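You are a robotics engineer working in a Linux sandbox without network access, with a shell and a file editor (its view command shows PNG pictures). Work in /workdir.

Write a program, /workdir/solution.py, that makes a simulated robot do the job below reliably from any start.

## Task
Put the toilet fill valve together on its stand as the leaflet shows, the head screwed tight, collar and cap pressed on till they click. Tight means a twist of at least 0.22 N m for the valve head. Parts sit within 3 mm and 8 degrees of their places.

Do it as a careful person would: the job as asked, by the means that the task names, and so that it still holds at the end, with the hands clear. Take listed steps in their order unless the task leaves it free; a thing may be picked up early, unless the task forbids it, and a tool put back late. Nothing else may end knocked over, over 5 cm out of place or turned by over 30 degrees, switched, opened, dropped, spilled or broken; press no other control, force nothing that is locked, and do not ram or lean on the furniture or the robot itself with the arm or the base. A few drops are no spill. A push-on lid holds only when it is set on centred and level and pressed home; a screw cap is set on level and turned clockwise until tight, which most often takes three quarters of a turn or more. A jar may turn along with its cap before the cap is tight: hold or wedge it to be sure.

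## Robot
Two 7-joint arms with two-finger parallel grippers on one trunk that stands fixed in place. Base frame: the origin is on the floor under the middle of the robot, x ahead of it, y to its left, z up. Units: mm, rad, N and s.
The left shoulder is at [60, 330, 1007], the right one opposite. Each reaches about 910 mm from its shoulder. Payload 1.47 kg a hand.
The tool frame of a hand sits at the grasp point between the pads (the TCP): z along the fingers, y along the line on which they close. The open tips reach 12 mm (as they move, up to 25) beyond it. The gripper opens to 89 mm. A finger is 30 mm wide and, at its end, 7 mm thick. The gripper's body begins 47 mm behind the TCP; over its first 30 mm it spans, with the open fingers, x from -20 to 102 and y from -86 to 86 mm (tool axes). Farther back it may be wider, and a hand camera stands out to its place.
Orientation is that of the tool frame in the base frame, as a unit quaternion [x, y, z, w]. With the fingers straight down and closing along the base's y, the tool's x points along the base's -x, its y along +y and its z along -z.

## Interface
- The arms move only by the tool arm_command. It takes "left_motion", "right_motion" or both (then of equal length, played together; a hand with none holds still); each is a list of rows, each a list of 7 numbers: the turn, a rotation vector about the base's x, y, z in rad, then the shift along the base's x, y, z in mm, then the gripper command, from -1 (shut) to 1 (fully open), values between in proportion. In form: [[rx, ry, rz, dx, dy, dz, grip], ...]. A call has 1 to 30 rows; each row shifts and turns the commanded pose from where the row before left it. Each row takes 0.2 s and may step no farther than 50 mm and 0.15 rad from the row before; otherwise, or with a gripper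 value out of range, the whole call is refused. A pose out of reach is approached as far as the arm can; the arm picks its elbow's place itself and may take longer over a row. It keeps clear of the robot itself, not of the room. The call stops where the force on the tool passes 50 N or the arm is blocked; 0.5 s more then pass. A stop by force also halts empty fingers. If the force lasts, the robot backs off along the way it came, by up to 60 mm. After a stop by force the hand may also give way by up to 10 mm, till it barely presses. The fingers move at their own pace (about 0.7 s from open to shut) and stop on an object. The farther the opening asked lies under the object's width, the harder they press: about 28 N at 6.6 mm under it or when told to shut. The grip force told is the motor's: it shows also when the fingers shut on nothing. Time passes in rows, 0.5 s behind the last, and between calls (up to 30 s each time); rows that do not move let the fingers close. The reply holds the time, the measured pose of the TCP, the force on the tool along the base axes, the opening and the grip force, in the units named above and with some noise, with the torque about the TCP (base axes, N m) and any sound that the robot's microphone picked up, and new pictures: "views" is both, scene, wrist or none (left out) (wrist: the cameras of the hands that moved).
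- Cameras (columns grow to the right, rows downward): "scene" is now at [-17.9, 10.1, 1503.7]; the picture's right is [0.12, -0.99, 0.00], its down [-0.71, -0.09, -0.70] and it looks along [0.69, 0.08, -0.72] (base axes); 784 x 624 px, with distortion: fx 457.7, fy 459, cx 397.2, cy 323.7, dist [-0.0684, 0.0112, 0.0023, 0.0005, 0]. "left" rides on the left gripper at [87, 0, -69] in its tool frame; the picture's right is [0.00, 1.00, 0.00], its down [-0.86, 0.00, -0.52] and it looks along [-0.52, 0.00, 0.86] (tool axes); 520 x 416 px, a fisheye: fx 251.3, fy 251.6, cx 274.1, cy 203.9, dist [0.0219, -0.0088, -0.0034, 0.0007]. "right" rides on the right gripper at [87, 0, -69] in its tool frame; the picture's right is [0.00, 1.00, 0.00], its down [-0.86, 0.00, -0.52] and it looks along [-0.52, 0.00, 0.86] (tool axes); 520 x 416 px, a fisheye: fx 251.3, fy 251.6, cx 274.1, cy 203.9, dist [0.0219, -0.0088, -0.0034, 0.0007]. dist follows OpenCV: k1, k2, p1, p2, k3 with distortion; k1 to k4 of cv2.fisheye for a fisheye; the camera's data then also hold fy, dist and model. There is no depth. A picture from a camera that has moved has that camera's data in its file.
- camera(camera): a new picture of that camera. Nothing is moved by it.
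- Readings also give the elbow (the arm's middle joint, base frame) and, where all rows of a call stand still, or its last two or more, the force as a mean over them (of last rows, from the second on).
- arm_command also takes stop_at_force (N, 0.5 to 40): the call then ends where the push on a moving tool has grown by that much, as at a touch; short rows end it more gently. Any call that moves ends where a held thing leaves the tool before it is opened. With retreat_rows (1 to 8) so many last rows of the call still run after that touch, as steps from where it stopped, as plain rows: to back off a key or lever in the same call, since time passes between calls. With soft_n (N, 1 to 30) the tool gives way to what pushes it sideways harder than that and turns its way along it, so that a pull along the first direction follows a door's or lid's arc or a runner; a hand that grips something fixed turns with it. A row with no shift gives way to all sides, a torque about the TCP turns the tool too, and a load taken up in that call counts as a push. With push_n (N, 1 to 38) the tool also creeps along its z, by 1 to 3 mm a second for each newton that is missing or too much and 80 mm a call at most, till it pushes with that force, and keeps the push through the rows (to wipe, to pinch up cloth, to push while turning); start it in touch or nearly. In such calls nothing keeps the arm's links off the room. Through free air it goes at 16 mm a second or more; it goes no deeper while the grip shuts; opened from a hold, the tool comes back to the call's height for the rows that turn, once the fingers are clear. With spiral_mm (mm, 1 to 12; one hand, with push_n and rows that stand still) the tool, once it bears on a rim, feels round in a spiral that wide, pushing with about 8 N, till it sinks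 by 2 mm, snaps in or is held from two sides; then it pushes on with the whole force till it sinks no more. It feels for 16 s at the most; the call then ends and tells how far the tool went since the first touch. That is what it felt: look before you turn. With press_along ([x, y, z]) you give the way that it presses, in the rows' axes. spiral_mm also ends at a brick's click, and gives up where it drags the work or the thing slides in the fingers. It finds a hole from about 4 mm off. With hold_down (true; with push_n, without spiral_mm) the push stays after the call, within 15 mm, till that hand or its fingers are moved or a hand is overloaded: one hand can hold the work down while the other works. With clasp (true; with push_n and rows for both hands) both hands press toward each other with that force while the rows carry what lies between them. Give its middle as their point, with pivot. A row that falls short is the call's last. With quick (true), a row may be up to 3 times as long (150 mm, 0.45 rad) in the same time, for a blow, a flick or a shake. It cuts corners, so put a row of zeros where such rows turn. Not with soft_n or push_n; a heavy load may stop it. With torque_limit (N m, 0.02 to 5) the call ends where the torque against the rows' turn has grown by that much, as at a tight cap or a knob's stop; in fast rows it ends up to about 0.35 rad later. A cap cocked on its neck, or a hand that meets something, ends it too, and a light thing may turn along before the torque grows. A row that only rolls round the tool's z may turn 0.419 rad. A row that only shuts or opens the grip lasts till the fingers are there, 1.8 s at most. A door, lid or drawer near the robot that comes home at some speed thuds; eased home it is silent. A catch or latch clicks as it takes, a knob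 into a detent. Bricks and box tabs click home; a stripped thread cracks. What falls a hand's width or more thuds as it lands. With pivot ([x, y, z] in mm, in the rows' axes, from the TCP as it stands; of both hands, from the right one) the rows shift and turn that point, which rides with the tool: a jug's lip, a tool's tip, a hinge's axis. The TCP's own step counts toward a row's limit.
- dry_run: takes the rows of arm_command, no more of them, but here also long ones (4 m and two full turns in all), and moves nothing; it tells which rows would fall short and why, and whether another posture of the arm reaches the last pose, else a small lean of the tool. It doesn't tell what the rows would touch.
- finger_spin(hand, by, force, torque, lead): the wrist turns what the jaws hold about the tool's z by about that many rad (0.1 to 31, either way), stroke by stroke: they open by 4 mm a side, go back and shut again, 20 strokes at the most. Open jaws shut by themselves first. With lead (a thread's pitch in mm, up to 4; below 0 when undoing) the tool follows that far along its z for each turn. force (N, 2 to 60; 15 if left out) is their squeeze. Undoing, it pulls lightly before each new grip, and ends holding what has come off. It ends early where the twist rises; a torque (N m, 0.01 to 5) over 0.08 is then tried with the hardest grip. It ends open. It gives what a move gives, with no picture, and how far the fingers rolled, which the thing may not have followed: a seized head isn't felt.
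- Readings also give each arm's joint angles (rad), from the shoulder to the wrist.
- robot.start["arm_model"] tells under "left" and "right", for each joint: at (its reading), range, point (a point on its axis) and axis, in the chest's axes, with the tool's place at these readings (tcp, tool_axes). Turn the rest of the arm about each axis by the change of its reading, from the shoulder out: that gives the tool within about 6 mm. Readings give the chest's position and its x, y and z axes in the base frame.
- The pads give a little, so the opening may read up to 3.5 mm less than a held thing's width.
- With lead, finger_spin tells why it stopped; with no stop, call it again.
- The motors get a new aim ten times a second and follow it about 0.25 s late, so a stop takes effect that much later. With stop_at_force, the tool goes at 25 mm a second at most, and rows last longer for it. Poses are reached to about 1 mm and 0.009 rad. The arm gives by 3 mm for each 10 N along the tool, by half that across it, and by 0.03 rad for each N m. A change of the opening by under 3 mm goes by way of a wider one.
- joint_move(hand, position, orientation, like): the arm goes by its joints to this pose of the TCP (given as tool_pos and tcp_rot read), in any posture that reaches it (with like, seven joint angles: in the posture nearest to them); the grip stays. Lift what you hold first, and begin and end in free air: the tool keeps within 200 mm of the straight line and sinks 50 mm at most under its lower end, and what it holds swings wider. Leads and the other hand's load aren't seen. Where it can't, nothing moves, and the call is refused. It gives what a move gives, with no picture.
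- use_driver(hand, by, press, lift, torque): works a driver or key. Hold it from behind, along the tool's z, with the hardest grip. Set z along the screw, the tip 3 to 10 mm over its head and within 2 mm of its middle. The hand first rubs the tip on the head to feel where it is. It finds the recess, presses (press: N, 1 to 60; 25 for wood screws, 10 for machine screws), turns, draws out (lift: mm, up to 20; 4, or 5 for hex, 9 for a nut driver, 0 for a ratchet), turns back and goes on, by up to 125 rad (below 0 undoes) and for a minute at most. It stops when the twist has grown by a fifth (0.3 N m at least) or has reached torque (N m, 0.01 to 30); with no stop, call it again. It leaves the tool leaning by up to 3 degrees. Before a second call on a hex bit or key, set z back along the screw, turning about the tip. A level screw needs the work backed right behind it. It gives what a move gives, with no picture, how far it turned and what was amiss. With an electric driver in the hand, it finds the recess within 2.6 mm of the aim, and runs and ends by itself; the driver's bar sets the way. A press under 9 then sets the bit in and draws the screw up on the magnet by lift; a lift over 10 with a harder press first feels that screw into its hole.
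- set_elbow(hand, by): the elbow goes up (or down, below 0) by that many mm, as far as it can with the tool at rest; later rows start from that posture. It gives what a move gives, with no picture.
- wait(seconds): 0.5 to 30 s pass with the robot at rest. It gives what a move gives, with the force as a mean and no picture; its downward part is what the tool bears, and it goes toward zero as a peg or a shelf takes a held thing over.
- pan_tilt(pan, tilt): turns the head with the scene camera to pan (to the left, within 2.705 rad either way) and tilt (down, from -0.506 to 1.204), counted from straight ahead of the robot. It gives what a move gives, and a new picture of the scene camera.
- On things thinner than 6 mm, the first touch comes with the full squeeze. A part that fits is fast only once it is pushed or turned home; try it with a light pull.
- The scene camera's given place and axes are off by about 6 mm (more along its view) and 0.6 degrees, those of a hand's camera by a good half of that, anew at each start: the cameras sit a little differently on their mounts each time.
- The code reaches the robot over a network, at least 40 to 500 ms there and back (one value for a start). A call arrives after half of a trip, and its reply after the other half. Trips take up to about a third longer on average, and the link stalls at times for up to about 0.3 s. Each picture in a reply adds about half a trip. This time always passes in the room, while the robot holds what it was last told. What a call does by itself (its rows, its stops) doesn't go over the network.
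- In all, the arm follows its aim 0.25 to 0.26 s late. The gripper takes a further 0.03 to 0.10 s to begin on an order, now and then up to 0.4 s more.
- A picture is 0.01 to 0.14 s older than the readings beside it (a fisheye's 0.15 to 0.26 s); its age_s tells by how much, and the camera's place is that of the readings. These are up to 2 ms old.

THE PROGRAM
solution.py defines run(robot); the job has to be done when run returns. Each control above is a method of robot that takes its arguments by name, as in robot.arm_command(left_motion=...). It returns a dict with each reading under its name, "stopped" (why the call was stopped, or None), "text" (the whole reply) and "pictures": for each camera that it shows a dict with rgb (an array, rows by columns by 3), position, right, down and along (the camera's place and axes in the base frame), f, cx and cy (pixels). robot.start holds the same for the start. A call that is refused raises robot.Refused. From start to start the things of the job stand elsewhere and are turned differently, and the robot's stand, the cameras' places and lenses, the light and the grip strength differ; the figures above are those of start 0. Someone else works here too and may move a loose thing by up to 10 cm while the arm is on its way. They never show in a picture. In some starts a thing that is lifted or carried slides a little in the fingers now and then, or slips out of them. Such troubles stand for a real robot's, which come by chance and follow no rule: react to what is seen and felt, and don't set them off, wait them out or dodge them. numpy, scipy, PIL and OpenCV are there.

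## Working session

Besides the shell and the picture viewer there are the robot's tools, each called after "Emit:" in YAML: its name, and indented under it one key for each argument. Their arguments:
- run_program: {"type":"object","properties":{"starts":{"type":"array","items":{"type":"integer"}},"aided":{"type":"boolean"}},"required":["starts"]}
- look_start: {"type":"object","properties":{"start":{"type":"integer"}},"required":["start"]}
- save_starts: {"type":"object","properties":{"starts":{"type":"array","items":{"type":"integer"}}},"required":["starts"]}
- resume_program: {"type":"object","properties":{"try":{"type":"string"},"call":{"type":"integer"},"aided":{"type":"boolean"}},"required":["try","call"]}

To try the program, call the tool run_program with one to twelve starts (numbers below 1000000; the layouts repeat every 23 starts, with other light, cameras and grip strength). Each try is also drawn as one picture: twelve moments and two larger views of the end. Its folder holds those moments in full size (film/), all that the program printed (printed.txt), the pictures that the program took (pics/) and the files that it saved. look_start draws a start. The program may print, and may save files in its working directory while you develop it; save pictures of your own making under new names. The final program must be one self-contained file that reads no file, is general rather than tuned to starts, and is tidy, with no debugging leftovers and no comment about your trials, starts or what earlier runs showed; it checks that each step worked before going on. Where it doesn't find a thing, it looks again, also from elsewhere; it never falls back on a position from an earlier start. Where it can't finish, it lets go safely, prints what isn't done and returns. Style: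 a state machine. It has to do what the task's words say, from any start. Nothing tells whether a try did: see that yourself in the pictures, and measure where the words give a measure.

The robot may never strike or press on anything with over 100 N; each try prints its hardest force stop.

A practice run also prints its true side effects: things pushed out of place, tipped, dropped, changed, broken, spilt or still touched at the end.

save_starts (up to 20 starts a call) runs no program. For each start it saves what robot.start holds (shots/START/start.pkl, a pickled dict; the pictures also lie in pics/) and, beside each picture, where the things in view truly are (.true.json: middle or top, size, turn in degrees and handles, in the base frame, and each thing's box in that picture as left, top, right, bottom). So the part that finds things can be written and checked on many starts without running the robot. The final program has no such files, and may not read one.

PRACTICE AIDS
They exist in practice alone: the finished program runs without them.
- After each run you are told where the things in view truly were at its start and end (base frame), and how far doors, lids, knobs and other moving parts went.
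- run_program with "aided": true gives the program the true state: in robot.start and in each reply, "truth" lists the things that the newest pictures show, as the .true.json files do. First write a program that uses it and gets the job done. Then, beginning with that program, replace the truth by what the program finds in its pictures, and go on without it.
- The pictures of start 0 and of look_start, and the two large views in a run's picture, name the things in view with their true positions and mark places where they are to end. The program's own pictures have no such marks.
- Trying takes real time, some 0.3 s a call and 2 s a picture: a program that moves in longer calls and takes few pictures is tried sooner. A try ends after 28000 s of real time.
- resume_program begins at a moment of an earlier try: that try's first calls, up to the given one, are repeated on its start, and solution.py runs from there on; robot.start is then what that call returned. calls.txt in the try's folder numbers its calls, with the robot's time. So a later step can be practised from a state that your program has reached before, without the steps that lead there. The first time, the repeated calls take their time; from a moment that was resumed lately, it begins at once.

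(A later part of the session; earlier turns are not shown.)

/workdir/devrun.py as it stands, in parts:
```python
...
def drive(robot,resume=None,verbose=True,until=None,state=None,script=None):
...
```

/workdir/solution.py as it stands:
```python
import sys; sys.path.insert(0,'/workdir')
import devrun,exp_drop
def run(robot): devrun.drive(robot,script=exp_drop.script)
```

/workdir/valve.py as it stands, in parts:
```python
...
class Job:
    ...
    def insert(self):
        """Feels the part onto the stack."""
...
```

```bash
cd /workdir; cat src/g_job.py
```

```text
# ---------------------------------------------------------------- the job

PATIENCE = 70       # steps that one part may take
SEARCHES = (((1, 0), 0.8), ((0.5, -0.25), 0.55), ((0.8, 0.25), 1.0), ((1, 0), 0.6), ((0.6, 0.1), 0.9))     # lookouts of each search
TWIST = 0.3         # N m that the valve head has to withstand: a margin over what counts as tight


def require(condition, trouble):
    if not condition:
        raise Trouble(trouble)


class Job:
    """The state machine: each state does one step, checks it, and returns the state that follows."""

    def __init__(self, robot):
        self.robot = robot
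        self.arms = [Arm(robot, side) for side in ("left", "right")]
        self.world = World(robot.start["head pan, tilt"][0])
        self.planner = Planner(self.world, self.arms)
        self.arm = self.arms[0]         # the arm at work
        self.todo = list(PARTS)
        self.take = self.give = None    # the holds that take the part up and put it down
        self.spot = None                # where it is put down on its way, if it can't go straight to the stand
        self.sweep = 0.0                # half of a stroke that turns the head
        self.felt = None                # the height at which the part was let go on the stand
        self.steps = self.searches = 0  # since the last part was done

    @property
    def part(self):
        return self.todo[0]

    def step(self, state):
        self.steps += 1
        if self.steps > PATIENCE or state == self.finish:
            return self.finish()
        try:
            return state()
        except (Trouble, self.robot.Refused) as trouble:
            print(f"Setback: {trouble}.")
            return self.recover

    # ------------------------------------------------------------ moves

    def free_move(self, stopped):
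        require(not stopped, f"the {self.arm.side} arm was stopped: {stopped}")

    def travel(self, arm, place, rot):
        """Up, across by the joints, and up or carefully down to a pose."""
        start, end = self.planner.way(arm, place, rot)
        self.arm, arm.parked = arm, False
        if start[2] > arm.aim[2] + 1:
            self.free_move(arm.slide(start, step=15))
        try:
            self.free_move(arm.swing(end, rot))
        except self.robot.Refused:
            end = at_height(end, max(end[2], arm.aim[2], self.world.table + HIGH))
            self.free_move(arm.slide(at_height(arm.aim, end[2]), step=15))
            self.free_move(arm.slide(end, rot, step=20))
        if end[2] > place[2] + 1:
            self.free_move(arm.feel(place, 5, 6))
        elif end[2] < place[2] - 1:
            self.free_move(arm.slide(place, step=20))

    def park(self, arm):
        if not arm.parked:
            self.travel(arm, *self.planner.parking(arm))
            arm.idle, arm.parked = arm.joints, True

    def go(self, arm, place, rot):
        self.park(self.planner.other(arm))
        self.travel(arm, place, rot)

    def unplaced(self):
        return [kind for kind in THINGS if kind not in self.world.stack]

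    # ------------------------------------------------------------ finding things

    def begin(self):
        self.world.observe(View(self.robot.start["pictures"]["scene"]), THINGS, rough=True)
        for arm in self.arms:
            self.free_move(arm.swing(*self.planner.parking(arm)))
            arm.idle, arm.parked = arm.joints, True
        return self.search

    def search(self):
        """Looks over the table with the head's camera, then with each hand's from two places."""
        if self.searches == len(SEARCHES):
            return self.finish
        shares, tilt = SEARCHES[self.searches]
        if self.searches:
            self.world.upset.add(self.part)
        self.searches += 1
        for arm in self.arms:
            self.park(arm)
        self.world.observe(View(self.robot.camera(camera="scene")["pictures"]["scene"]), self.unplaced(), rough=True)
        for arm in self.arms:
            arm.open_to(89)
            for share in shares:
                self.go(arm, *self.planner.lookout(arm, share, tilt))
                self.world.observe(arm.look(), self.unplaced())
            if self.needs_calibration(arm):
                self.calibrate_hand(arm)
        require(self.world.where(STAND) is not None, "the stand is not to be seen")
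        return self.review if self.world.where(self.part) is None else self.choose

    def needs_calibration(self, arm):
        wanted = not arm.calibrated and arm.calibrations < 4 and self.world.where(STAND) is not None
        return wanted and len(self.planner.stand_views(arm)) >= 3

    def calibrate_hand(self, arm):
        """Finds how a hand's camera sits on its mount, and the table's height, from views of the stand."""
        views, foot = [], self.world.where(STAND)
        arm.calibrations += 1
        for pose in self.planner.stand_views(arm):
            self.go(arm, *pose)
            views.append(arm.look())
            self.world.observe(views[-1], [STAND])
            if self.world.where(STAND) is None or apart(self.world.where(STAND), foot) > 25:
                return
        table_known = any(each.calibrated for each in self.arms)
        mount, foot, misfit = calibrate(views, foot, self.world.stack_bodies, 1 if table_known else 20)
        if misfit < 0.7:
            arm.mount, arm.calibrated, self.world.table = mount, True, foot[2]
            self.world.note(STAND, foot)

    # ------------------------------------------------------------ taking a part up

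    def plan(self):
        upright = leaning(self.world.body(self.part)) < 0.5
        way = self.planner.delivery(self.part) if upright else self.planner.righting(self.part)
        if way is None:
            self.world.doubt(self.part)
            raise Trouble(f"the {self.part.name} is out of reach")
        self.take, self.give, self.spot = way

    def choose(self):
        if self.world.where(self.part) is None or self.world.where(STAND) is None:
            return self.search
        for arm in self.arms:
            if self.needs_calibration(arm):
                self.calibrate_hand(arm)
                return self.choose
        self.plan()
        return self.approach

    def approach(self):
        """Goes over the part and looks whether it and its neighbours are still where they were."""
        before, arm = self.take, self.take.arm
        over = at_height(before.tcp(self.world.where(self.part)), self.world.table + before.top)
        self.go(arm, over, before.rot)
        arm.open_to(89)
        if self.part not in self.world.observe(arm.look(), self.unplaced()):
            self.world.doubt(self.part)
            return self.choose
        if self.world.where(self.part) is None or self.world.where(STAND) is None:
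            return self.search
        self.plan()
        same = self.take.arm is arm and np.linalg.norm(rotvec(self.take.rot @ before.rot.T)) < 0.14
        if same and apart(over, self.take.tcp(self.world.where(self.part))) < 25:
            return self.grasp
        return self.approach

    def grasp(self):
        """Looks at the part once more from close by, takes hold of it and lifts it."""
        part, arm, world = self.part, self.arm, self.world
        place, axis = world.where(part), world.body(part).rot[:, 2]
        self.free_move(arm.slide(at_height(self.take.tcp(place), arm.aim[2]), self.take.rot))
        arm.open_to(self.take.width + PLAY)
        self.free_move(arm.feel(self.take.tcp(place) + UP * 38, 5, 5))
        if part not in world.observe(arm.look(), [part]):
            world.doubt(part)
            return self.choose
        body = world.body(part)
        if apart(place, world.where(part)) > 8 or axis @ body.rot[:, 2] < 0.95:
            return self.choose
        self.take.azimuth += np.cross(axis, body.rot[:, 2])[2]
        self.close_on(self.take, body)
        world.vacated.append(world.where(part))
        world.note(part, None)
        self.free_move(arm.slide(arm.aim + UP * 50, step=10))
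        self.check_grip()
        return self.offer if self.spot is None else self.set_down

    def close_on(self, hold, body):
        """Lowers the open fingers round the part and shuts them."""
        arm, waist = self.arm, body.world(UP * self.part.waist)
        place = hold.tcp(at_height(waist, body.lowest()))
        self.world.upset.add(self.part)
        self.free_move(arm.slide(at_height(place, arm.aim[2]), hold.rot))
        if arm.feel(place + UP, 4, 4):
            require(arm.place[2] < place[2] + 3, f"a finger met something beside the {self.part.name}")
            place = at_height(place, arm.place[2] + 1)
        arm.trim(place, (1.5, 1.5, 0.9))
        arm.open_to(0)
        arm.span = arm.width
        require(arm.width > 4 and (leaning(body) > 0.5 or abs(arm.width - hold.width) < 4),
                f"the fingers have not shut on the {self.part.name} as they should")
        across = arm.rot[:, 1]
        arm.carry(replace(body, foot=body.foot - across * ((waist - arm.place) @ across)))

    def check_grip(self):
        require(abs(self.arm.width - self.arm.span) < 4, f"the {self.part.name} is not in the fingers as it should be")

    def let_go(self):
        """Takes the load off the hand and opens the fingers."""
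        arm = self.arm
        arm.relax()
        arm.open_to(max(arm.span, arm.width) + PLAY)
        arm.load = None

    def put_aside(self):
        """Chooses a free spot for a part that is held badly."""
        arm = self.arm
        tilts = sorted(LEAVING_TILTS, key=lambda tilt: leaning(arm.load.within(0, attitude(0, tilt).T)))
        way = next((way for tilt in tilts
                    for way in self.planner.leavings(self.part, arm, arm.width, arm.load, tilt, self.world.vacated[-1])), None)
        require(way, f"no free spot for the {self.part.name}")
        (self.give, self.spot), arm.span = way, arm.width
        return self.set_down

    def set_down(self):
        """Puts the part on a free spot of the table, to be taken up anew."""
        arm, part, world = self.arm, self.part, self.world
        self.go(arm, self.give.tcp(self.spot) + UP * 60, self.give.rot)
        self.check_grip()
        world.observe(arm.look(), [kind for kind in self.unplaced() if kind is not part], [arm.carried()])
        if self.planner.room_at(part, self.spot) < 12:
            return self.put_aside
        ground = max(arm.place[2] - arm.carried().lowest() - 6, reach_below(arm.width, arm.rot) + 1.5)
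        place = arm.aim + UP * (world.table + ground - arm.place[2])
        if not arm.feel(place + UP * 18, 5, 4):
            arm.slide(place, step=2, stop_at_force=4)
        self.check_grip()
        world.expect(part, arm.carried())
        self.let_go()
        self.free_move(arm.slide(arm.aim + UP * 70, step=10))
        world.observe(arm.look(), [part])
        return self.choose

    # ------------------------------------------------------------ putting it on the stand

    def offer(self):
        """Brings the part before the stand and measures both in one picture, till two pictures agree."""
        arm, world = self.arm, self.world
        self.go(arm, *self.planner.viewpoint(self.give, self.part, (0, 0.5, -0.5, 1, -1)))
        for _ in range(3):
            view, stand = arm.look(), world.where(STAND)
            self.check_grip()
            body, support = fit_held(view, arm.carried(), arm.rot[:, 1])
            require(support > 0.3, f"the {self.part.name} has moved in the fingers")
            foot, support = locate(view, world.stack_bodies(stand), [body], 8)
            if support < 0.45:
                return self.follow_stand(view, body)
            world.note(STAND, foot)
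            if apart(foot, stand) < 1.2:
                break
        arm.carry(body)
        return self.insert

    def follow_stand(self, view, held):
        require(STAND in self.world.observe(view, [STAND], [held]), "the stand is not where it was")
        give = self.planner.fittings(self.part).get((self.arm, self.give.tilt))
        require(give, "the stand has been moved out of reach")
        self.give = give
        return self.offer

    def tcp_for(self, height, rot):
        """The place of the tool that has the held part on the stand's axis, its foot at a height."""
        return self.world.where(STAND) + UP * height - rot @ self.arm.load.foot

    def foot_height(self):
        return self.arm.carried().foot[2] - self.world.table

    def insert(self):
        """Feels the part onto the stack."""
        arm, part = self.arm, self.part
        self.free_move(arm.slide(at_height(self.tcp_for(0, self.give.rot), arm.aim[2]), self.give.rot, step=15))
        over = self.tcp_for(part.entry + 3.5, arm.rot)
        self.free_move(arm.slide(arm.aim + over - arm.place, step=5, stop_at_force=5))
        arm.trim(over, (0.6, 0.6, 1.5))
        arm.slide(arm.aim - UP * 9, step=1.5, stop_at_force=4)
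        self.check_grip()
        if self.foot_height() > part.entry - 3:
            self.feel_round()
        return self.lower

    def feel_round(self):
        """Slides the part lightly over the rim in a spiral till it sinks in."""
        arm = self.arm
        middle, rim = arm.aim - UP * 4, max(self.part.entry, self.foot_height() - 0.5)
        spiral = [middle + heading(angle) * 0.19 * angle for angle in np.sqrt(np.arange(1, 61) * 9.5)]
        for first in range(0, len(spiral), 4):
            arm.play([np.r_[0, 0, 0, shift] for shift in np.diff([arm.aim, *spiral[first:first + 4]], axis=0)])
            self.check_grip()
            if self.foot_height() < rim - 3:
                arm.slide(at_height(arm.place, arm.aim[2]))
                return
        raise Trouble(f"the {self.part.name} does not go on")

    def lower(self):
        """Lowers the part till it rests."""
        arm, part = self.arm, self.part
        if self.foot_height() > part.rest + 15:
            arm.slide(arm.aim - UP * (self.foot_height() - part.rest - 6), step=5, stop_at_force=8)
        arm.slide(arm.aim - UP * (self.foot_height() - part.rest + 7), step=1.5, stop_at_force=4)
        self.check_grip()
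        return self.press if part.fixing == "click" else self.release

    def press(self):
        """Presses the held part home till it clicks."""
        arm = self.arm
        for force in (8, 15, 21, 28):
            if not self.clicked():
                arm.bear_down(force)
        return self.release

    def clicked(self):
        return any(sound in arm.heard for arm in self.arms for sound in ("snap", "click"))

    def release(self):
        arm = self.arm
        self.felt = self.foot_height()
        self.let_go()
        viewpoint, _ = self.planner.viewpoint(self.give, self.part)
        self.free_move(arm.slide(at_height(arm.aim, viewpoint[2] + 10), step=10))
        self.free_move(arm.slide(viewpoint))
        return self.inspect

    def inspect(self):
        """Looks whether the part sits where it belongs."""
        part, world = self.part, self.world
        world.stack.pop(part, None)
        view, height = self.arm.look(), None
        if self.felt is not None and abs(self.felt - part.rest) < 2.5:
            height = world.height_on_stand(view, part, part.rest - 1, part.rest + 1)
        if height is None:
            height = world.height_on_stand(view, part, part.seat, part.entry + 3)
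        if height is None:
            world.observe(view, self.unplaced())
            return self.choose
        world.stack[part] = height
        world.note(part, None)
        if height > part.rest + 2.5 or (part.fixing == "click" and not self.clicked()):
            return self.regrip
        return self.grip_head if part.fixing == "screw" else self.next_part

    def next_part(self):
        part = self.todo.pop(0)
        self.world.stack[part], self.steps, self.searches = part.seat, 0, 0
        for arm in self.arms:
            arm.heard = ""
        return self.choose if self.todo else self.finish

    # ------------------------------------------------------------ screwing the head on

    def grip_head(self):
        """Brings the open fingers over the head, turned as far back as they go."""
        hold, self.sweep = self.planner.stroke()
        self.give = replace(hold, azimuth=hold.azimuth + self.sweep)
        foot = self.world.where(STAND) + UP * self.world.stack[HEAD]
        self.go(hold.arm, hold.tcp(foot) + UP * LIFT, hold.rot)
        self.arm.open_to(HEAD.width + PLAY)
        self.free_move(self.arm.slide(self.arm.aim, self.give.rot))
        return self.screw

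    def screw(self):
        """One clockwise stroke, bearing down so that the stand does not turn along."""
        arm, world = self.arm, self.world
        height = world.height_on_stand(arm.look(), HEAD, max(HEAD.seat, world.stack[HEAD] - 3), world.stack[HEAD] + 1.5)
        require(height is not None, "the valve head is not where it was")
        world.stack[HEAD] = height
        self.close_on(self.give, Body(HEAD.shape, world.where(STAND) + UP * height))
        arm.slide(arm.aim - UP * 7, step=4)
        stiff = arm.twist(2 * self.sweep, 0.101, torque_limit=0.18)
        if stiff and height > HEAD.seat + 3:
            arm.slide(arm.aim, self.give.rot)
            raise Trouble("the valve head jams")
        tight = stiff and self.tighten()
        self.let_go()
        self.free_move(arm.slide(arm.aim + UP * LIFT, step=15))
        if tight:
            return self.next_part
        self.free_move(arm.slide(arm.aim, self.give.rot))
        return self.screw

    def tighten(self):
        """Twists on slowly, with a push that neither the stand nor the fingers slip at; tells whether it held."""
        arm = self.arm
        for push in (9, 12, 6):
            arm.bear_down(push)
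            arm.rest()
            if arm.twist(0.1, 0.01, torque_limit=TWIST - min(arm.torque[2], 0)):
                arm.bear_down(push)
                arm.twist(0.08, 0.005, torque_limit=1.4 * TWIST)
                return True
        return False

    # ------------------------------------------------------------ setbacks

    def threaded(self):
        """Whether the held part is on the stand rather than above or beside it."""
        stand = self.world.where(STAND)
        return stand is not None and apart(self.arm.carried().foot, stand) < 12 and self.foot_height() < self.part.entry - 3

    def recover(self):
        """Frees the hand, keeping hold of a part that would fall."""
        arm = self.arm
        arm.rest()
        arm.settle()
        if arm.load is not None and arm.width > 4 and not self.threaded():
            arm.slide(arm.aim + UP * 20, step=10)
            return self.put_aside
        if arm.grip == -1:
            self.let_go()
        if arm.aim[2] < self.world.table + HIGH - 40:
            arm.slide(at_height(arm.aim, self.world.table + HIGH - 30), step=10)
        return self.review if self.world.where(self.part) is None else self.choose

    def review(self):
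        """Goes to look at the stand."""
        if self.world.where(STAND) is None:
            return self.search
        self.give, self.felt = self.planner.fitting(self.part), None
        self.go(self.give.arm, *self.planner.viewpoint(self.give, self.part))
        self.arm.open_to(89)
        self.world.observe(self.arm.look(), [STAND])
        return self.search if self.world.where(STAND) is None else self.inspect

    def regrip(self):
        """Takes hold again of a part that is on the stand but not home."""
        part, world = self.part, self.world
        height = part.rest if world.stack[part] < part.rest + 4 else world.stack[part]
        foot, self.give = world.where(STAND) + UP * height, self.planner.fitting(part)
        self.go(self.give.arm, at_height(self.give.tcp(foot), world.table + self.give.top), self.give.rot)
        self.arm.open_to(part.width + PLAY)
        self.close_on(self.give, Body(part.shape, foot))
        del world.stack[part]
        if self.threaded():
            return self.lower
        self.free_move(self.arm.slide(self.arm.aim + UP * 20, step=5))
        return self.offer

    # ------------------------------------------------------------ the end

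    def finish(self):
        """Puts down what is still held, takes the hands away and tells how far the job got."""
        if self.arm.load is not None:
            self.attempt(self.let_go if self.threaded() else lambda: self.put_aside()())
        for arm in self.arms:
            self.attempt(self.park, arm)
        if self.todo:
            print("Not done: " + ", ".join(part.name for part in self.todo) + ".")
        else:
            print("The fill valve is put together.")

    def attempt(self, action, *arguments):
        try:
            action(*arguments)
        except (Trouble, self.robot.Refused) as trouble:
            print(f"Setback: {trouble}.")


def run(robot):
    job = Job(robot)
    state = job.begin
    while state:
        state = job.step(state)
```

```bash
cd /workdir; kill -- -$(cat /tmp/bash_jobs.1000/45d2c9fc235d/pid); grep -c ok /tmp/rt.txt; grep -v ": ok" /tmp/rt.txt; cat righttest.py; cat devrun.py; cat build.sh
```

```text
134
L0 filter at [802. 101.] lean 3.1 yaw 0.0: BAD l take 0.45 sw -0.3 c2.5 give 0.45 sw 0.0 c0.7 -> 3.14 spot [689. 169.] 40s
L0 seal at [732. -92.] lean 2.1 yaw -0.9: BAD l take 0.45 sw -0.3 c3.1 give 0.45 sw 1.3 c2.2 -> 2.11 spot [609. 135.] 3s
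L1 filter at [607. -85.] lean 3.1 yaw -2.6: BAD r take 0.85 sw 0.0 c0.3 give 0.85 sw 0.0 c0.0 -> nan spot [630. -33.] 41s
L1 filter at [807. -66.] lean 1.4 yaw 1.3: BAD r take 0.45 sw -0.5 c23.1 give 1.1 sw 0.0 c0.0 -> 1.34 spot [630. -33.] 2s
L1 cap at [771.  35.] lean 1.6 yaw 0.7: BAD r take 1.1 sw 0.2 c0.8 give 1.1 sw -0.3 c1.4 -> 1.57 spot [675. 107.] 5s
L2 filter at [845. 202.] lean 3.1 yaw -1.3: BAD l take 0.85 sw 0.0 c0.7 give 0.85 sw 0.0 c0.0 -> 3.14 spot [682. 239.] 41s
L2 seal at [842. 208.] lean 2.1 yaw -0.5: BAD l take 0.6 sw -0.3 c2.0 give 0.6 sw 0.0 c0.0 -> 2.11 spot [679. 239.] 2s
L2 cap at [844. 117.] lean 1.6 yaw 0.8: BAD l take 0.85 sw -0.5 c14.9 give 1.1 sw 0.0 c0.3 -> 1.57 spot [639. 219.] 2s
L3 filter at [783. 120.] lean 1.4 yaw 1.1: BAD r take 0.85 sw 0.0 c8.5 give 0.85 sw 0.0 c2.0 -> 1.38 spot [ 694. -217.] 4s
L3 seal at [ 665. -291.] lean 2.1 yaw -2.1: BAD r take 0.0 sw 1.0 c1.8 give 0.0 sw 0.3 c0.2 -> 2.11 spot [ 675. -271.] 2s
L3 cap at [ 808. -328.] lean 1.6 yaw -1.5: BAD r take 0.85 sw -1.0 c9.2 give 0.85 sw 0.0 c0.0 -> 1.57 spot [ 714. -268.] 2s
L4 washer at [809. 145.] lean 3.1 yaw -1.9: BAD l take 0.6 sw 0.0 c1.0 give 0.6 sw 0.5 c1.4 -> 3.14 spot [676. -32.] 3s
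L4 filter at [675. 199.] lean 1.4 yaw -1.3: BAD l take 0.0 sw 2.1 c4.0 give 0.0 sw 0.0 c0.0 -> 1.38 spot [664. 188.] 1s
L4 seal at [ 731. -296.] lean 2.1 yaw -1.4: BAD r take 0.0 sw 1.7 c2.6 give 0.0 sw 0.0 c0.0 -> 2.11 spot [ 624. -156.] 1s
L4 seal at [805.  86.] lean 2.1 yaw -0.7: BAD l take 0.6 sw -0.5 c6.5 give 0.6 sw 0.0 c0.6 -> 2.11 spot [604.  28.] 2s
L4 cap at [ 760. -264.] lean 3.1 yaw 1.8: BAD r take 0.6 sw 0.0 c0.5 give 0.6 sw 0.0 c0.0 -> 3.14 spot [724. -44.] 45s
L5 washer at [725. 231.] lean 3.1 yaw -0.9: BAD l take 0.6 sw 0.0 c1.0 give 0.6 sw -0.5 c1.5 -> 3.14 spot [720. 209.] 34s
L5 filter at [818.  21.] lean 1.4 yaw -0.1: BAD l take 0.6 sw 0.2 c5.1 give 0.6 sw 0.0 c0.0 -> 1.38 spot [600.  89.] 1s
L5 seal at [814. -31.] lean 2.1 yaw -3.1: BAD r take 0.45 sw -0.3 c7.0 give 0.45 sw 0.0 c0.0 -> 2.11 spot [ 700. -131.] 1s
L5 cap at [794.  87.] lean 1.6 yaw 0.8: BAD l take 0.6 sw 1.0 c13.0 give 0.6 sw 0.0 c1.7 -> 1.57 spot [ 700. -191.] 3s
L5 cap at [801.  79.] lean 1.6 yaw -0.3: BAD l take 0.45 sw 0.1 c2.1 give 0.45 sw 0.0 c0.0 -> 1.57 spot [580.  69.] 3s
L7 washer at [812.  91.] lean 3.1 yaw 2.7: BAD l take 0.85 sw -0.8 c10.9 give 0.85 sw 0.0 c0.0 -> 3.14 spot [729. -80.] 2s
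L7 filter at [809. 117.] lean 3.1 yaw 0.6: BAD l take 0.45 sw -0.3 c2.3 give 0.45 sw 0.0 c0.2 -> 3.14 spot [609. 140.] 50s
L7 filter at [701. -65.] lean 1.4 yaw -0.2: BAD l take 0.6 sw 0.3 c1.9 give 0.6 sw -0.5 c3.7 -> 1.38 spot [709. -80.] 3s
L7 seal at [827.  46.] lean 2.1 yaw 0.3: BAD r take 1.1 sw -0.0 c8.3 give 1.1 sw -1.3 c5.4 -> 2.11 spot [709. -80.] 2s
L8 seal at [775. 137.] lean 3.1 yaw 0.8: BAD l take 0.6 sw -0.5 c2.6 give 0.6 sw 0.5 c1.4 -> 3.14 spot [675. -48.] 28s
L8 seal at [808. 184.] lean 2.1 yaw -0.5: BAD l take 0.6 sw -0.3 c1.7 give 0.6 sw 0.0 c0.7 -> 2.11 spot [675. -88.] 4s
L8 seal at [823.  -7.] lean 2.1 yaw -1.3: BAD r take 0.85 sw 0.0 c10.4 give 1.1 sw -0.3 c3.1 -> 2.13 spot [ 655. -128.] 2s
L8 cap at [807. 127.] lean 1.6 yaw -1.6: BAD l take 0.45 sw -0.8 c10.9 give 0.6 sw -1.3 c4.0 -> 1.44 spot [774. 152.] 8s
L8 cap at [787. 132.] lean 1.6 yaw -2.1: BAD l take 0.85 sw -1.0 c13.3 give 1.1 sw 0.5 c4.8 -> 1.40 spot [694. -48.] 2s
L9 filter at [ 681. -232.] lean 3.1 yaw -3.1: BAD l take 0.85 sw 0.0 c1.3 give 0.85 sw 0.0 c0.0 -> 3.14 spot [ 673. -112.] 37s
L9 seal at [830. 172.] lean 2.1 yaw 0.2: BAD l take 0.6 sw 0.4 c2.2 give 0.6 sw 0.0 c1.9 -> 2.11 spot [586. 174.] 1s
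L9 cap at [757. 201.] lean 1.6 yaw 0.4: BAD l take 0.6 sw 0.6 c2.5 give 0.6 sw 0.0 c0.0 -> 1.57 spot [746. 189.] 11s
L9 cap at [841.  11.] lean 1.6 yaw 0.7: BAD r take 0.85 sw 0.3 c2.2 give 0.85 sw 0.0 c0.0 -> 1.57 spot [ 666. -111.] 1s
L10 filter at [ 676. -333.] lean 3.1 yaw 2.8: BAD r take 0.85 sw 0.0 c0.2 give 0.85 sw 0.0 c0.0 -> 3.14 spot [ 678. -313.] 39s
L10 filter at [ 676. -278.] lean 1.4 yaw -0.5: BAD r take 0.0 sw -0.6 c3.5 give 0.0 sw -1.3 c0.8 -> 1.38 spot [ 698. -158.] 4s
L11 washer at [833. -34.] lean 3.1 yaw -1.6: BAD l take 0.85 sw 0.0 c1.5 give 0.85 sw 0.0 c0.0 -> nan spot [596.  71.] 2s
L11 collar at [751.  30.] lean 3.1 yaw -0.1: BAD l take 0.45 sw -0.3 c1.7 give 0.45 sw 0.0 c0.0 -> nan spot [656. 191.] 43s
L11 filter at [771. -19.] lean 1.4 yaw 1.2: BAD r take 0.6 sw 0.8 c6.1 give 0.6 sw 1.3 c2.5 -> 1.38 spot [ 716. -189.] 3s
L11 seal at [ 670. -156.] lean 2.1 yaw 1.6: BAD r take 0.0 sw -1.8 c2.8 give 0.0 sw -0.8 c0.7 -> 2.11 spot [ 696. -249.] 1s
L11 cap at [762.  19.] lean 1.6 yaw -0.1: BAD l take 0.45 sw 0.3 c2.7 give 0.45 sw 0.0 c0.0 -> 1.57 spot [596.  87.] 1s
L12 washer at [820. -35.] lean 3.1 yaw -1.9: BAD l take 0.85 sw 0.0 c1.2 give 0.85 sw 0.0 c0.0 -> 3.14 spot [766. -65.] 4s
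L12 filter at [ 670. -287.] lean 3.1 yaw -0.7: BAD r take 0.85 sw 0.0 c0.2 give 0.85 sw 0.0 c0.0 -> nan spot [ 726. -287.] 44s
L12 filter at [ 747. -277.] lean 1.4 yaw -0.8: BAD r take 0.3 sw -0.9 c2.2 give 0.3 sw -1.3 c1.7 -> 1.38 spot [ 726. -287.] 3s
L12 seal at [ 758. -263.] lean 2.1 yaw 0.3: BAD r take 0.45 sw 0.2 c1.0 give 0.45 sw 0.0 c0.0 -> 2.11 spot [ 695. -325.] 1s
L12 seal at [663. -53.] lean 2.1 yaw -1.3: BAD l take 0.6 sw -0.7 c3.2 give 0.6 sw 0.0 c0.5 -> 2.11 spot [655. -45.] 1s
L13 filter at [ 667. -177.] lean 1.4 yaw 0.6: BAD r take 0.3 sw 0.4 c2.7 give 0.3 sw 1.8 c3.2 -> 1.38 spot [ 666. -187.] 1s
L13 seal at [846.   9.] lean 2.1 yaw -0.3: BAD l take 1.1 sw 0.1 c4.3 give 1.1 sw 0.0 c1.1 -> 2.11 spot [671.  13.] 3s
L13 seal at [837. -84.] lean 2.1 yaw 1.0: BAD r take 0.85 sw 0.7 c3.2 give 1.1 sw 0.3 c3.0 -> 1.86 spot [671.  33.] 5s
L14 washer at [ 754. -254.] lean 3.1 yaw -0.6: BAD r take 0.6 sw 0.0 c0.5 give 0.6 sw 0.0 c0.0 -> 3.14 spot [ 598. -281.] 2s
L15 filter at [783.  -3.] lean 1.4 yaw 1.0: BAD r take 0.85 sw 0.6 c2.3 give 1.1 sw -0.3 c2.2 -> 1.13 spot [619. 264.] 5s
L15 seal at [ 784. -194.] lean 2.1 yaw -1.0: BAD r take 0.85 sw -1.2 c4.2 give 0.85 sw 0.0 c1.3 -> 2.11 spot [ 759. -156.] 19s
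L16 seal at [842.   1.] lean 2.1 yaw -0.5: BAD l take 0.85 sw 0.0 c3.3 give 0.85 sw 1.0 c3.0 -> 2.11 spot [581.  -9.] 3s
from fake import *
import fake,time
def case(a):
    layout,seed=a; R=fake.R=Fake(layout,seed,0,0); job=Job(R); st=job.begin; R.state=''
    while st.__name__!='approach': st=job.step(st)
    W,P=job.world,job.planner; out=[]
    for k in (WASHER,COLLAR,FILTER,SEAL,CAP):
      for lean in ([np.pi] if k is WASHER else [np.pi,k.lying,k.lying] if k is not COLLAR else [np.pi]):
        old=W.where(k); p=R.free_place(k,R.foot[STAND] if R.rng.random()<0.6 else old,170)
        if p is None: continue
        yaw=R.rng.uniform(-np.pi,np.pi); W.note(k,p); W.best(k).lean,W.best(k).yaw=lean,yaw; W.upset={k}; t0=time.time()
        w=P.righting(k); s=f"L{layout} {k.name.split()[-1]} at {p[:2].round()} lean {lean:.1f} yaw {yaw:.1f}: "
        if w:
            t,g,spot=w; b=W.body(k).within(t.tcp(p),t.rot).within(0,g.rot.T); l=np.arccos(b.rot[2,2]); rad=bearing(t.arm.shoulder,p)
            good=l<k.steady or lean>3 and k is not WASHER and l<k.lying+.25
            s+=f"{'ok ' if good else 'BAD'} {t.arm.side[0]} take {t.tilt} sw {(t.azimuth-rad+np.pi)%(2*np.pi)-np.pi:.1f} c{t.cost:.1f} give {g.tilt} sw {(g.azimuth-bearing(t.arm.shoulder,spot)):.1f} c{g.cost:.1f} -> {l:.2f} spot {spot[:2].round()}"
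        else: s+='BAD none'
        out.append(s+f" {time.time()-t0:.0f}s"); W.note(k,old)
    return out
if __name__=='__main__':
    import multiprocessing as mp
    with mp.Pool(2) as p:
        for r in p.imap(case,[(l,int(sys.argv[1])*100+l) for l in range(23)]): print('\n'.join(r),flush=True)
"""development wrapper: logs, saves views and job states; not part of the final program"""
import sys,pickle,io,time,zlib,os,traceback
sys.path.insert(0,'/workdir')
import valve
from valve import *
np.set_printoptions(precision=2,suppress=True,linewidth=220)
KINDS={k.name:k for k in THINGS}; SHAPES={k.name:k.shape for k in THINGS}
TN={'stand':'valve stand'}
class Spy:
    def __init__(s,robot):
        s.r=robot; s.start=robot.start; s.Refused=robot.Refused; s.n=0; s.truth={}; s.fresh={}; s.t=0; s.verbose=True; s.side=None
        s.see(robot.start)
    def see(s,rep):
        if rep.get('truth') is not None and rep.get('pictures'):
            s.fresh={t['name']:t for t in rep['truth']}
            for n,t in s.fresh.items():
                o=s.truth.get(n)
                if o and np.linalg.norm(np.subtract(o['centre'],t['centre'])[:2])>4 and t['centre'][2]<790 or o and n=='valve stand' and apart(o['centre'],t['centre'])>4: print('      [truth] moved',n,o['centre'],'->',t['centre'],'tilt',t['tilt'])
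            s.truth.update(s.fresh)
    def __getattr__(s,name):
        f=getattr(s.r,name)
        def g(**kw):
            s.n+=1
            try: rep=f(**kw)
            except s.Refused as e: print('   REFUSED',name,e); raise
            s.t=rep.get('time',s.t); s.see(rep); s.last=rep
            side=kw.get('hand') or ('left' if 'left_motion' in kw else 'right' if 'right_motion' in kw else None)
            side=s.side=side or getattr(s,'side',None)
            heard=[l for l in rep['text'].split('\n') if l.startswith('heard')]
            if side and side+'_tool_pos' in rep and (s.verbose or rep['stopped'] or heard):
                rows=np.array(kw.get(side+'_motion',[[0]*7]))
                opt={k:v for k,v in kw.items() if k in('stop_at_force','torque_limit','views')}
                print(f"    #{s.n} {s.t:.0f} {side[0]} {name[:1]} d={rows[:,3:6].sum(0).round(1)} r={rows[:,2].sum():.2f} p={rep[side+'_tool_pos']} F={rep.get(side+'_mean force',rep[side+'_force'])} Tz={rep[side+'_wrist_torque'][2]} w={rep[side+'_grip_width']}",*opt.values(),*heard,('STOP '+rep['stopped'][:70]) if rep['stopped'] else '', rep[side+'_joint angles'] if name[0]=='j' else '')
            return rep
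        return g
class P(pickle.Pickler):
    def persistent_id(s,o):
        if isinstance(o,Kind): return ('k',o.name)
        if isinstance(o,Shape): return ('s',[n for n,x in SHAPES.items() if x is o][0])
        if isinstance(o,Spy): return ('r',)
        if isinstance(o,dict) and 'pictures' in o: return ('d',{k:v for k,v in o.items() if k not in('pictures','truth','arm_model')})
class U(pickle.Unpickler):
    spy=None
    def persistent_load(s,i): return KINDS[i[1]] if i[0]=='k' else SHAPES[i[1]] if i[0]=='s' else i[1] if i[0]=='d' else s.spy
def dumps(o): b=io.BytesIO(); P(b).dump(o); return b.getvalue()
def loads(b,spy=None): u=U(io.BytesIO(b)); u.spy=spy; return u.load()
def err(spy,kind,foot,rot=None):
    t=spy.fresh.get(TN.get(kind.name,kind.name))
    if t is None or foot is None: return ''
    c=foot+(np.eye(3) if rot is None else rot)[:,2]*kind.shape.height/2
    return f"err={(c-t['centre']).round(1)} tilt={t['tilt']}"
def instrument(spy,job,log):
    look=Arm.look
    def look2(arm):
        v=look(arm); pic=dict(spy.last['pictures'][arm.side]); pic['rgb']=cv2.imencode('.png',pic['rgb'])[1]
        log['views'].append(dict(n=spy.n,state=log['now'],pic=pic,side=arm.side,job=dumps(job),truth=spy.fresh)); return v
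    Arm.look=look2
    obs=World.observe
    def obs2(w,view,kinds,*a,**k):
        r=obs(w,view,kinds,*a,**k)
        def d(kk):
            b=w.best(kk); t=spy.truth.get(TN.get(kk.name,kk.name))
            if b is None: return f"{kk.name.split()[-1]}:-"
            return f"{kk.name.split()[-1]}{'*' if kk in r else ''}:{b.evidence:.1f}/"+(f"{apart(b.foot,t['centre']):.0f}" if t else f"{b.foot[0]:.0f},{b.foot[1]:.0f}")
        print('   observe',' '.join(d(kk) for kk in kinds)); return r
    World.observe=obs2
    def wrap(owner,name,fmt):
        if not hasattr(owner,name): return
        f=getattr(owner,name)
        def g(*a,**k):
            r=f(*a,**k); print('  ',name,fmt(r,*a)); return r
        setattr(owner,name,g)
    wrap(valve,'calibrate',lambda r,*a:f"{len(a[0])} views mount={(r[0]*[57.3,57.3,57.3,1,1,1]).round(2)} foot={r[1]} misfit={r[2]:.2f} "+err(spy,STAND,r[1]))
    wrap(valve,'fit_held',lambda r,v,b,*a:f"shift={r[0].foot-b.foot} lean={np.degrees(np.arccos(min(1,r[0].rot[2,2]))):.1f} support={r[1]:.2f} "+err(spy,job.part,r[0].foot,r[0].rot))
    wrap(World,'height_on_stand',lambda r,w,v,k,*a:f"{k.name} {r} stand "+err(spy,STAND,w.where(STAND))+f" true={spy.fresh.get(k.name)}")
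    wrap(Job,'plan',lambda r,j:f"{j.part.name} {j.take.arm.side} tilt={j.take.tilt} az={j.take.azimuth:.2f}->{j.give.azimuth:.2f} cost={j.take.cost:.1f}+{j.give.cost:.1f} spot={j.spot}")
    wrap(Planner,'stroke',lambda r,p:f"{r[0].arm.side} tilt={r[0].tilt} sweep={r[1]:.1f}")
    loc=valve.locate
    def loc2(view,bodies,others,reach):
        r=loc(view,bodies,others,reach)
        if sys._getframe(1).f_code.co_name not in('sightings',): print(f"   locate shift={r[0]-bodies[0].foot} support={r[1]:.2f}",err(spy,STAND,r[0]))
        return r
    valve.locate=loc2
def drive(robot,resume=None,verbose=True,until=None,state=None,script=None):
    import importlib
    spy=Spy(robot); spy.verbose=verbose; log=dict(views=[],states={},now='')
    if resume:
        old=pickle.load(open(f'/workdir/runs/{resume[0]}/log.pkl','rb')); name,blob=old['states'][resume[1]]
        job=loads(blob,spy); spy.n=resume[1]; st=getattr(job,state or name)
    else: job=Job(spy); st=job.begin
    instrument(spy,job,log); t0=time.time()
    real=sys.stdout; sys.stdout=open('log.txt','w')
    try:
        if script: spy.state=st; script(job,spy); st=None
        while st:
            log['now']=st.__name__; log['states'][spy.n]=log['states'].get(spy.n) or (st.__name__,dumps(job))
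            print(f"== {st.__name__} [{job.todo[0].name if job.todo else ''}] call {spy.n} t={spy.t:.0f} real={time.time()-t0:.0f} cpu={time.process_time():.0f}")
            if until and until(job,st.__name__): break
            st=job.step(st) if hasattr(job,'step') else st()
    except Exception: traceback.print_exc(file=sys.stdout)
    finally:
        pickle.dump(log,open('log.pkl','wb')); sys.stdout.close(); sys.stdout=real
        L=open('log.txt').read().split('\n')
        from collections import Counter
        print(dict(Counter(l[:60] for l in L if l.startswith(('Setback','Trace','Not done','The fill')))))
cat /workdir/src/[a-z]_*.py > /workdir/valve.py
```

```bash
cd /workdir; cat fake.py; cat brief.sh calls.sh; cat ed.py
```

```text
"""kinematic stand-in with truth for perception: finds dead ends of planner and state machine"""
from dev import *
import valve,io,contextlib,collections
class Refused(Exception): pass
class Fake:
    Refused=Refused
    def __init__(s,layout,seed,moves,drops):
        s.rng=np.random.default_rng(seed); st=pickle.load(open(f'shots/{layout}/start.pkl','rb')); s.start=st
        T=layouts.layout(layout); s.T=T
        s.foot={k:at_height(T['valve stand' if k is STAND else k.name]['centre'],740) for k in THINGS}
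        s.pose={k:(0,0) for k in THINGS}; s.rot45=layout in(14,19); s.on={}; s.held=None; s.turned=0; s.heard=''; s.moves=moves; s.drops=drops; s.notes=[]; s.n=0
        s.a={}
        for side in('left','right'):
            c=Chain(st,side); q=np.array(st[side+'_joint angles']); p,R,_,_=c.forward(q[None])
            s.a[side]=dict(c=c,q=q,aim=p[0],R=R[0],p=p[0],w=88.6,F=0)
        s.start={**st,**s.reply(),'pictures':{'scene':'scene'}}; s.worst=(99,''); s.elbow=1e9
    def room(s,p): return p@turn(UP*-np.pi/4) if s.rot45 else p
    def reply(s,stopped=None):
        r=dict(stopped=stopped,text=s.heard); s.heard=''
        for side,a in s.a.items():
            r.update({side+'_tool_pos':a['p'],side+'_tcp_rot':Rotation.from_matrix(a['R']).as_quat(),side+'_joint angles':a['q'],side+'_grip_width':a['w'],side+'_force':UP*a['F'],side+'_wrist_torque':np.zeros(3)})
        return r
    def free_place(s,k,near,dist):
        for _ in range(200):
            p=near+heading(s.rng.uniform(0,7))*s.rng.uniform(dist/2,dist); r=s.room(p)
            if 525+k.shape.radius<r[0]<850 and -400<r[1]<380 and not(r[0]>790-k.shape.radius and abs(r[1]-s.room(np.array(s.T.get('leaflet',{'centre':[0,900,0]})['centre']))[1])<200) and all(apart(p,f)>k.shape.radius+o.shape.radius+25 for o,f in s.foot.items() if o is not k and o not in s.on): return at_height(p,740)
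    def place(s,k): return s.foot[STAND]+UP*s.on[k] if k in s.on else s.foot[k]
    def check(s,side,qs,what):
        a=s.a[side]; tcp,tool,j,_=a['c'].forward(qs); s.elbow=min(s.elbow,s.room(j[:,3])[:,1].min())
        pts=(hand_points(a['w'])@tool.transpose(0,2,1)+tcp[:,None]).reshape(-1,3)
        if pts[:,2].min()<739: s.notes.append(f'TABLE {what} {s.state}')
        for k in THINGS:
            if s.held and s.held[0] is k: continue
            f=s.place(k)
            if s.pose[k][0]:
                b=k.resting(f,*s.pose[k]); n=k.shape.holds((pts-b.foot)@b.rot).sum()
                if n>2: s.notes.append(f'HIT fallen {k.name} {what} {s.state}')
                continue
            for r,lo,hi in ([(58,0,20),(12,0,165)] if k is STAND else [(6,0,17)] if k is SEAL else [(k.shape.radius,0,k.shape.height)]):
                g=np.maximum(apart(pts,f)-r,np.maximum(pts[:,2]-f[2]-hi,f[2]+lo-pts[:,2])).min()
                if g<-2.5 and g<s.worst[0]: s.worst=(round(g,1),f'{what} {k.name} in {s.state}')
    def joint_move(s,hand,position,orientation,like):
        a=s.a[hand]; s.n+=1; R=Rotation.from_quat(orientation).as_matrix(); q=np.array(like)
        p,t,_,_=a['c'].forward(q[None])
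        if np.linalg.norm(p[0]-position)>3: raise Refused('unreachable')
        s.check(hand,np.linspace(a['q'],q,12),'swing'); a.update(q=q,aim=np.array(position),p=np.array(position),R=R)
        if s.held and s.held[1]==hand:
            s.foot[s.held[0]]=a['p']+R@s.held[2].foot
            if s.rng.random()<s.drops:
                k=s.held[0]; p=s.free_place(k,s.foot[k],70)
                if p is not None: s.foot[k]=p; s.held=None; a['w']=0; s.pose[k]=([0,np.pi,k.lying if k is not WASHER else np.pi][s.rng.integers(3)],s.rng.uniform(0,6.28)); s.notes.append(f'drop {k.name.split()[-1]} {s.pose[k][0]:.1f}')
        if s.rng.random()<s.moves:
            ks=[k for k in PARTS if k not in s.on and not(s.held and s.held[0] is k)]; k=STAND if s.rng.random()<0.5 or not ks else ks[0]
            p=s.free_place(k,s.foot[k],100)
            if p is not None and min(apart(p,x['p']) if x['p'][2]<990 else 999 for x in s.a.values())>(150 if k is STAND else 0): s.foot[k]=p; s.notes.append('move '+k.name.split()[-1])
        return s.reply()
    def wait(s,seconds): s.n+=1; return s.reply()
    def camera(s,camera): s.n+=1; return dict(pictures={camera:camera})
    def arm_command(s,stop_at_force=None,torque_limit=None,**kw):
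        (name,rows),=kw.items(); side=name.split('_')[0]; a=s.a[side]; s.n+=1; stopped=None; poses=[]
        for row in np.array(rows):
            a['aim']=a['aim']+row[3:6]; a['R']=turn(row[:3])@a['R']; a['p']=a['aim'].copy(); a['F']=0
            if s.held and s.held[1]==side:
                k=s.held[0]; b=Body(k.shape,a['p']+a['R']@s.held[2].foot,a['R']@s.held[2].rot); f=at_height(b.foot,b.lowest()); over=apart(f,s.foot[STAND])<6
                floor=740+(s.on.get(k,k.rest) if over else 0)
                if f[2]<floor:
                    a['F']=(floor-f[2])*1.1; a['p'][2]+=floor-f[2]
                    if over and k.fixing=='click' and a['F']>12 and s.on.get(k)!=k.seat: s.heard='heard: snap'; s.on[k]=k.seat
                    if stop_at_force and a['F']>stop_at_force: stopped='force'
                s.foot[k]=a['p']+a['R']@s.held[2].foot
                if k is HEAD and k in s.on:
                    s.turned=min(19,s.turned-row[2]); s.on[k]=158-6*s.turned/19
                    if torque_limit and s.turned>=19: stopped='torque'
            poses.append((a['p'],a['R']))
            if stopped: a['aim']=a['p'].copy(); a['F']=0; break
        poses=poses[::-3][::-1]; q,easy=a['c'].inverse(*zip(*poses)); p=a['c'].forward(q)[0]
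        if np.linalg.norm(p[-1]-a['p'])>3: s.notes.append('SHORT '+s.state); stopped='short'; a['aim']=p[-1].copy(); a['p']=p[-1].copy()
        s.check(side,q,'slide'); a['q']=q[-1]; w=(rows[-1][6]+1)*44.5
        if s.held and s.held[1]==side:
            k=s.held[0]
            if w>a['w']:
                b=Body(k.shape,a['p']+a['R']@s.held[2].foot,a['R']@s.held[2].rot); lean=np.arccos(np.clip(b.rot[2,2],-1,1))
                s.held=None; a['w']=w; a['F']=0; tip={WASHER:1.3,COLLAR:1.18,CUP:.83,FILTER:.33,HEAD:.88,SEAL:1.2,CAP:.95}[k]
                if s.pose[k][0]: s.notes.append(f'tumble {k.name.split()[-1]} {s.pose[k][0]:.1f}->{lean:.1f} fall {b.lowest()-740:.0f}')
                s.pose[k]=(0,0) if lean<tip else (k.lying,bearing((0,0),b.rot[:,2])) if lean<k.lying+0.35 and k is not WASHER else (np.pi,0); s.foot[k]=b.world(UP*k.waist*(lean>0.05))
                if apart(s.foot[k],s.foot[STAND])<6: s.on.setdefault(k,k.rest)
                else: s.foot[k][2]=740
        else:
            a['w']=w
            for k in PARTS[::-1]:
                b=k.resting(s.place(k),*s.pose[k]); wd=2*k.shape.radius-1 if s.pose[k][0] else k.width
                g=(b.world(UP*(k.waist if s.pose[k][0] else k.low+4))-a['p'])@a['R']
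                if w<1 and abs(g[0])<16 and abs(g[1])<8 and -12<g[2]<finger_tip(wd)+1: s.held=(k,side,b.within(a['p'],a['R'])); a['w']=wd; break
        return s.reply(stopped)
R=None
class FView:
    def __init__(s,pic,mount=None,arm=None): s.arm=arm
    def sees(s,p):
        if s.arm is None: return True
        d=(p-s.arm.place)@s.arm.rot-[87,0,-69]; c=unit(d)@[-0.52,0,0.86]; down=unit(d)@[-0.86,0,-0.52]
        return c>np.cos(0.85) and down<0.6 and np.linalg.norm(d)<520
valve.View=FView
def observe(w,view,kinds,held=(),rough=False):
    out=[]
    for k in kinds:
        there=k not in R.on and not(R.held and R.held[0] is k)
        if there and view.sees(R.foot[k]): w.note(k,R.foot[k].copy()); g=w.best(k); g.lean,g.yaw=R.pose[k]; out.append(k)
        elif w.where(k) is not None and view.sees(w.where(k)): w.note(k,None)
    return out
World.observe=observe
World.height_on_stand=lambda w,v,k,lo,hi: float(np.clip(R.on[k],lo,hi)) if k in R.on and lo-2<R.on[k]<hi+2 and apart(w.where(STAND),R.foot[STAND])<6 else None
valve.locate=lambda v,b,o,reach:(R.foot[STAND].copy(),0.9) if apart(b[0].foot,R.foot[STAND])<reach else (b[0].foot,0.1)
valve.fit_held=lambda v,b,*a:(b,0.9)
valve.calibrate=lambda v,f,b,t:(np.zeros(6),R.foot[STAND].copy(),0.2)
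def trial(args,verbose=False):
    global R
    R=Fake(*args); job=Job(R); st=job.begin; out=io.StringIO(); n=0
    with contextlib.redirect_stdout(sys.stdout if verbose else out):
        while st:
            R.state=st.__name__; n+=1
            if verbose: print(R.state,job.todo[0].name if job.todo else '',job.arm.side,job.arm.aim,job.world.where(STAND),R.notes[-1:])
            st=job.step(st)
    c=collections.Counter(l[9:60] for l in out.getvalue().split('\n') if l.startswith('Set'))
    return f"{args[:2]} {'ok  ' if not job.todo else 'FAIL '+job.todo[0].name} steps={n} calls={R.n} elbow={R.elbow:.0f} {R.worst if R.worst[0]<0 else ''} {R.notes or ''} {dict(c) or ''}",job
def one(a): return trial(a)[0]
if __name__=='__main__':
    import multiprocessing as mp
    seed,moves,drops=int(sys.argv[1]),float(sys.argv[2]),float(sys.argv[3])
    if len(sys.argv)>4: print(trial((int(sys.argv[4]),seed*100+int(sys.argv[4]),moves,drops),True)[0])
    else:
        with mp.Pool(2) as p:
            for r in p.imap(one,[(l,seed*100+l,moves,drops) for l in range(23)]): print(r,flush=True)
# brief.sh RUN [width]: states and notes, no moves
d=$(ls -d /workdir/runs/$1 | tail -1); f=$d/log.txt; [ -f $f ] || f=$d/printed.txt
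grep -v '^    #' $f | sed 's/ real=.*//; s/true={.name.: .[a-z ]*., .centre.: /true=/; s/, .size.*tilt.:/ tilt/; s/, .foot_top_z.*//' | cut -c1-${2:-150}
# calls.sh RUN from to: all lines between two calls
d=$(ls -d /workdir/runs/$1 | tail -1); f=$d/log.txt; [ -f $f ] || f=$d/printed.txt
awk -v a=$2 -v b=$3 '/^    #/{n=substr($1,2)+0} n>=a&&n<=b' $f | sed 's/STOP stopped in row/STOP/; s/(.* hand): the force on the tool changed.*//; s/ r=0.00//; s/ r=-0.00//; s/ real=.*//; s/true={.name.: .[a-z ]*., .centre.: /true=/; s/, .size.*tilt.:/ tilt/; s/, .foot_top_z.*//; s/  */ /g' | cut -c1-${4:-150}
def sub(p,*pairs):
    s=open(p).read()
    for a,b in pairs:
        assert s.count(a)==1,(p,a,s.count(a))
        s=s.replace(a,b)
    open(p,'w').write(s)
def between(p,a,b,new):
    s=open(p).read(); i=s.index(a); j=s.index(b,i) if b else len(s); open(p,'w').write(s[:i]+new+s[j:])
A,B,C,D,E,F,G=('/workdir/src/'+n+'.py' for n in 'a_base b_arm c_view d_things e_world f_plan g_job'.split())
```

```bash
cd /workdir; sh build.sh; cat > stub.py <<'E'
import sys; sys.path.insert(0,'/workdir')
import devrun
def run(robot): devrun.drive(robot)
E
cp stub.py solution.py
```

```text
(no output)
```

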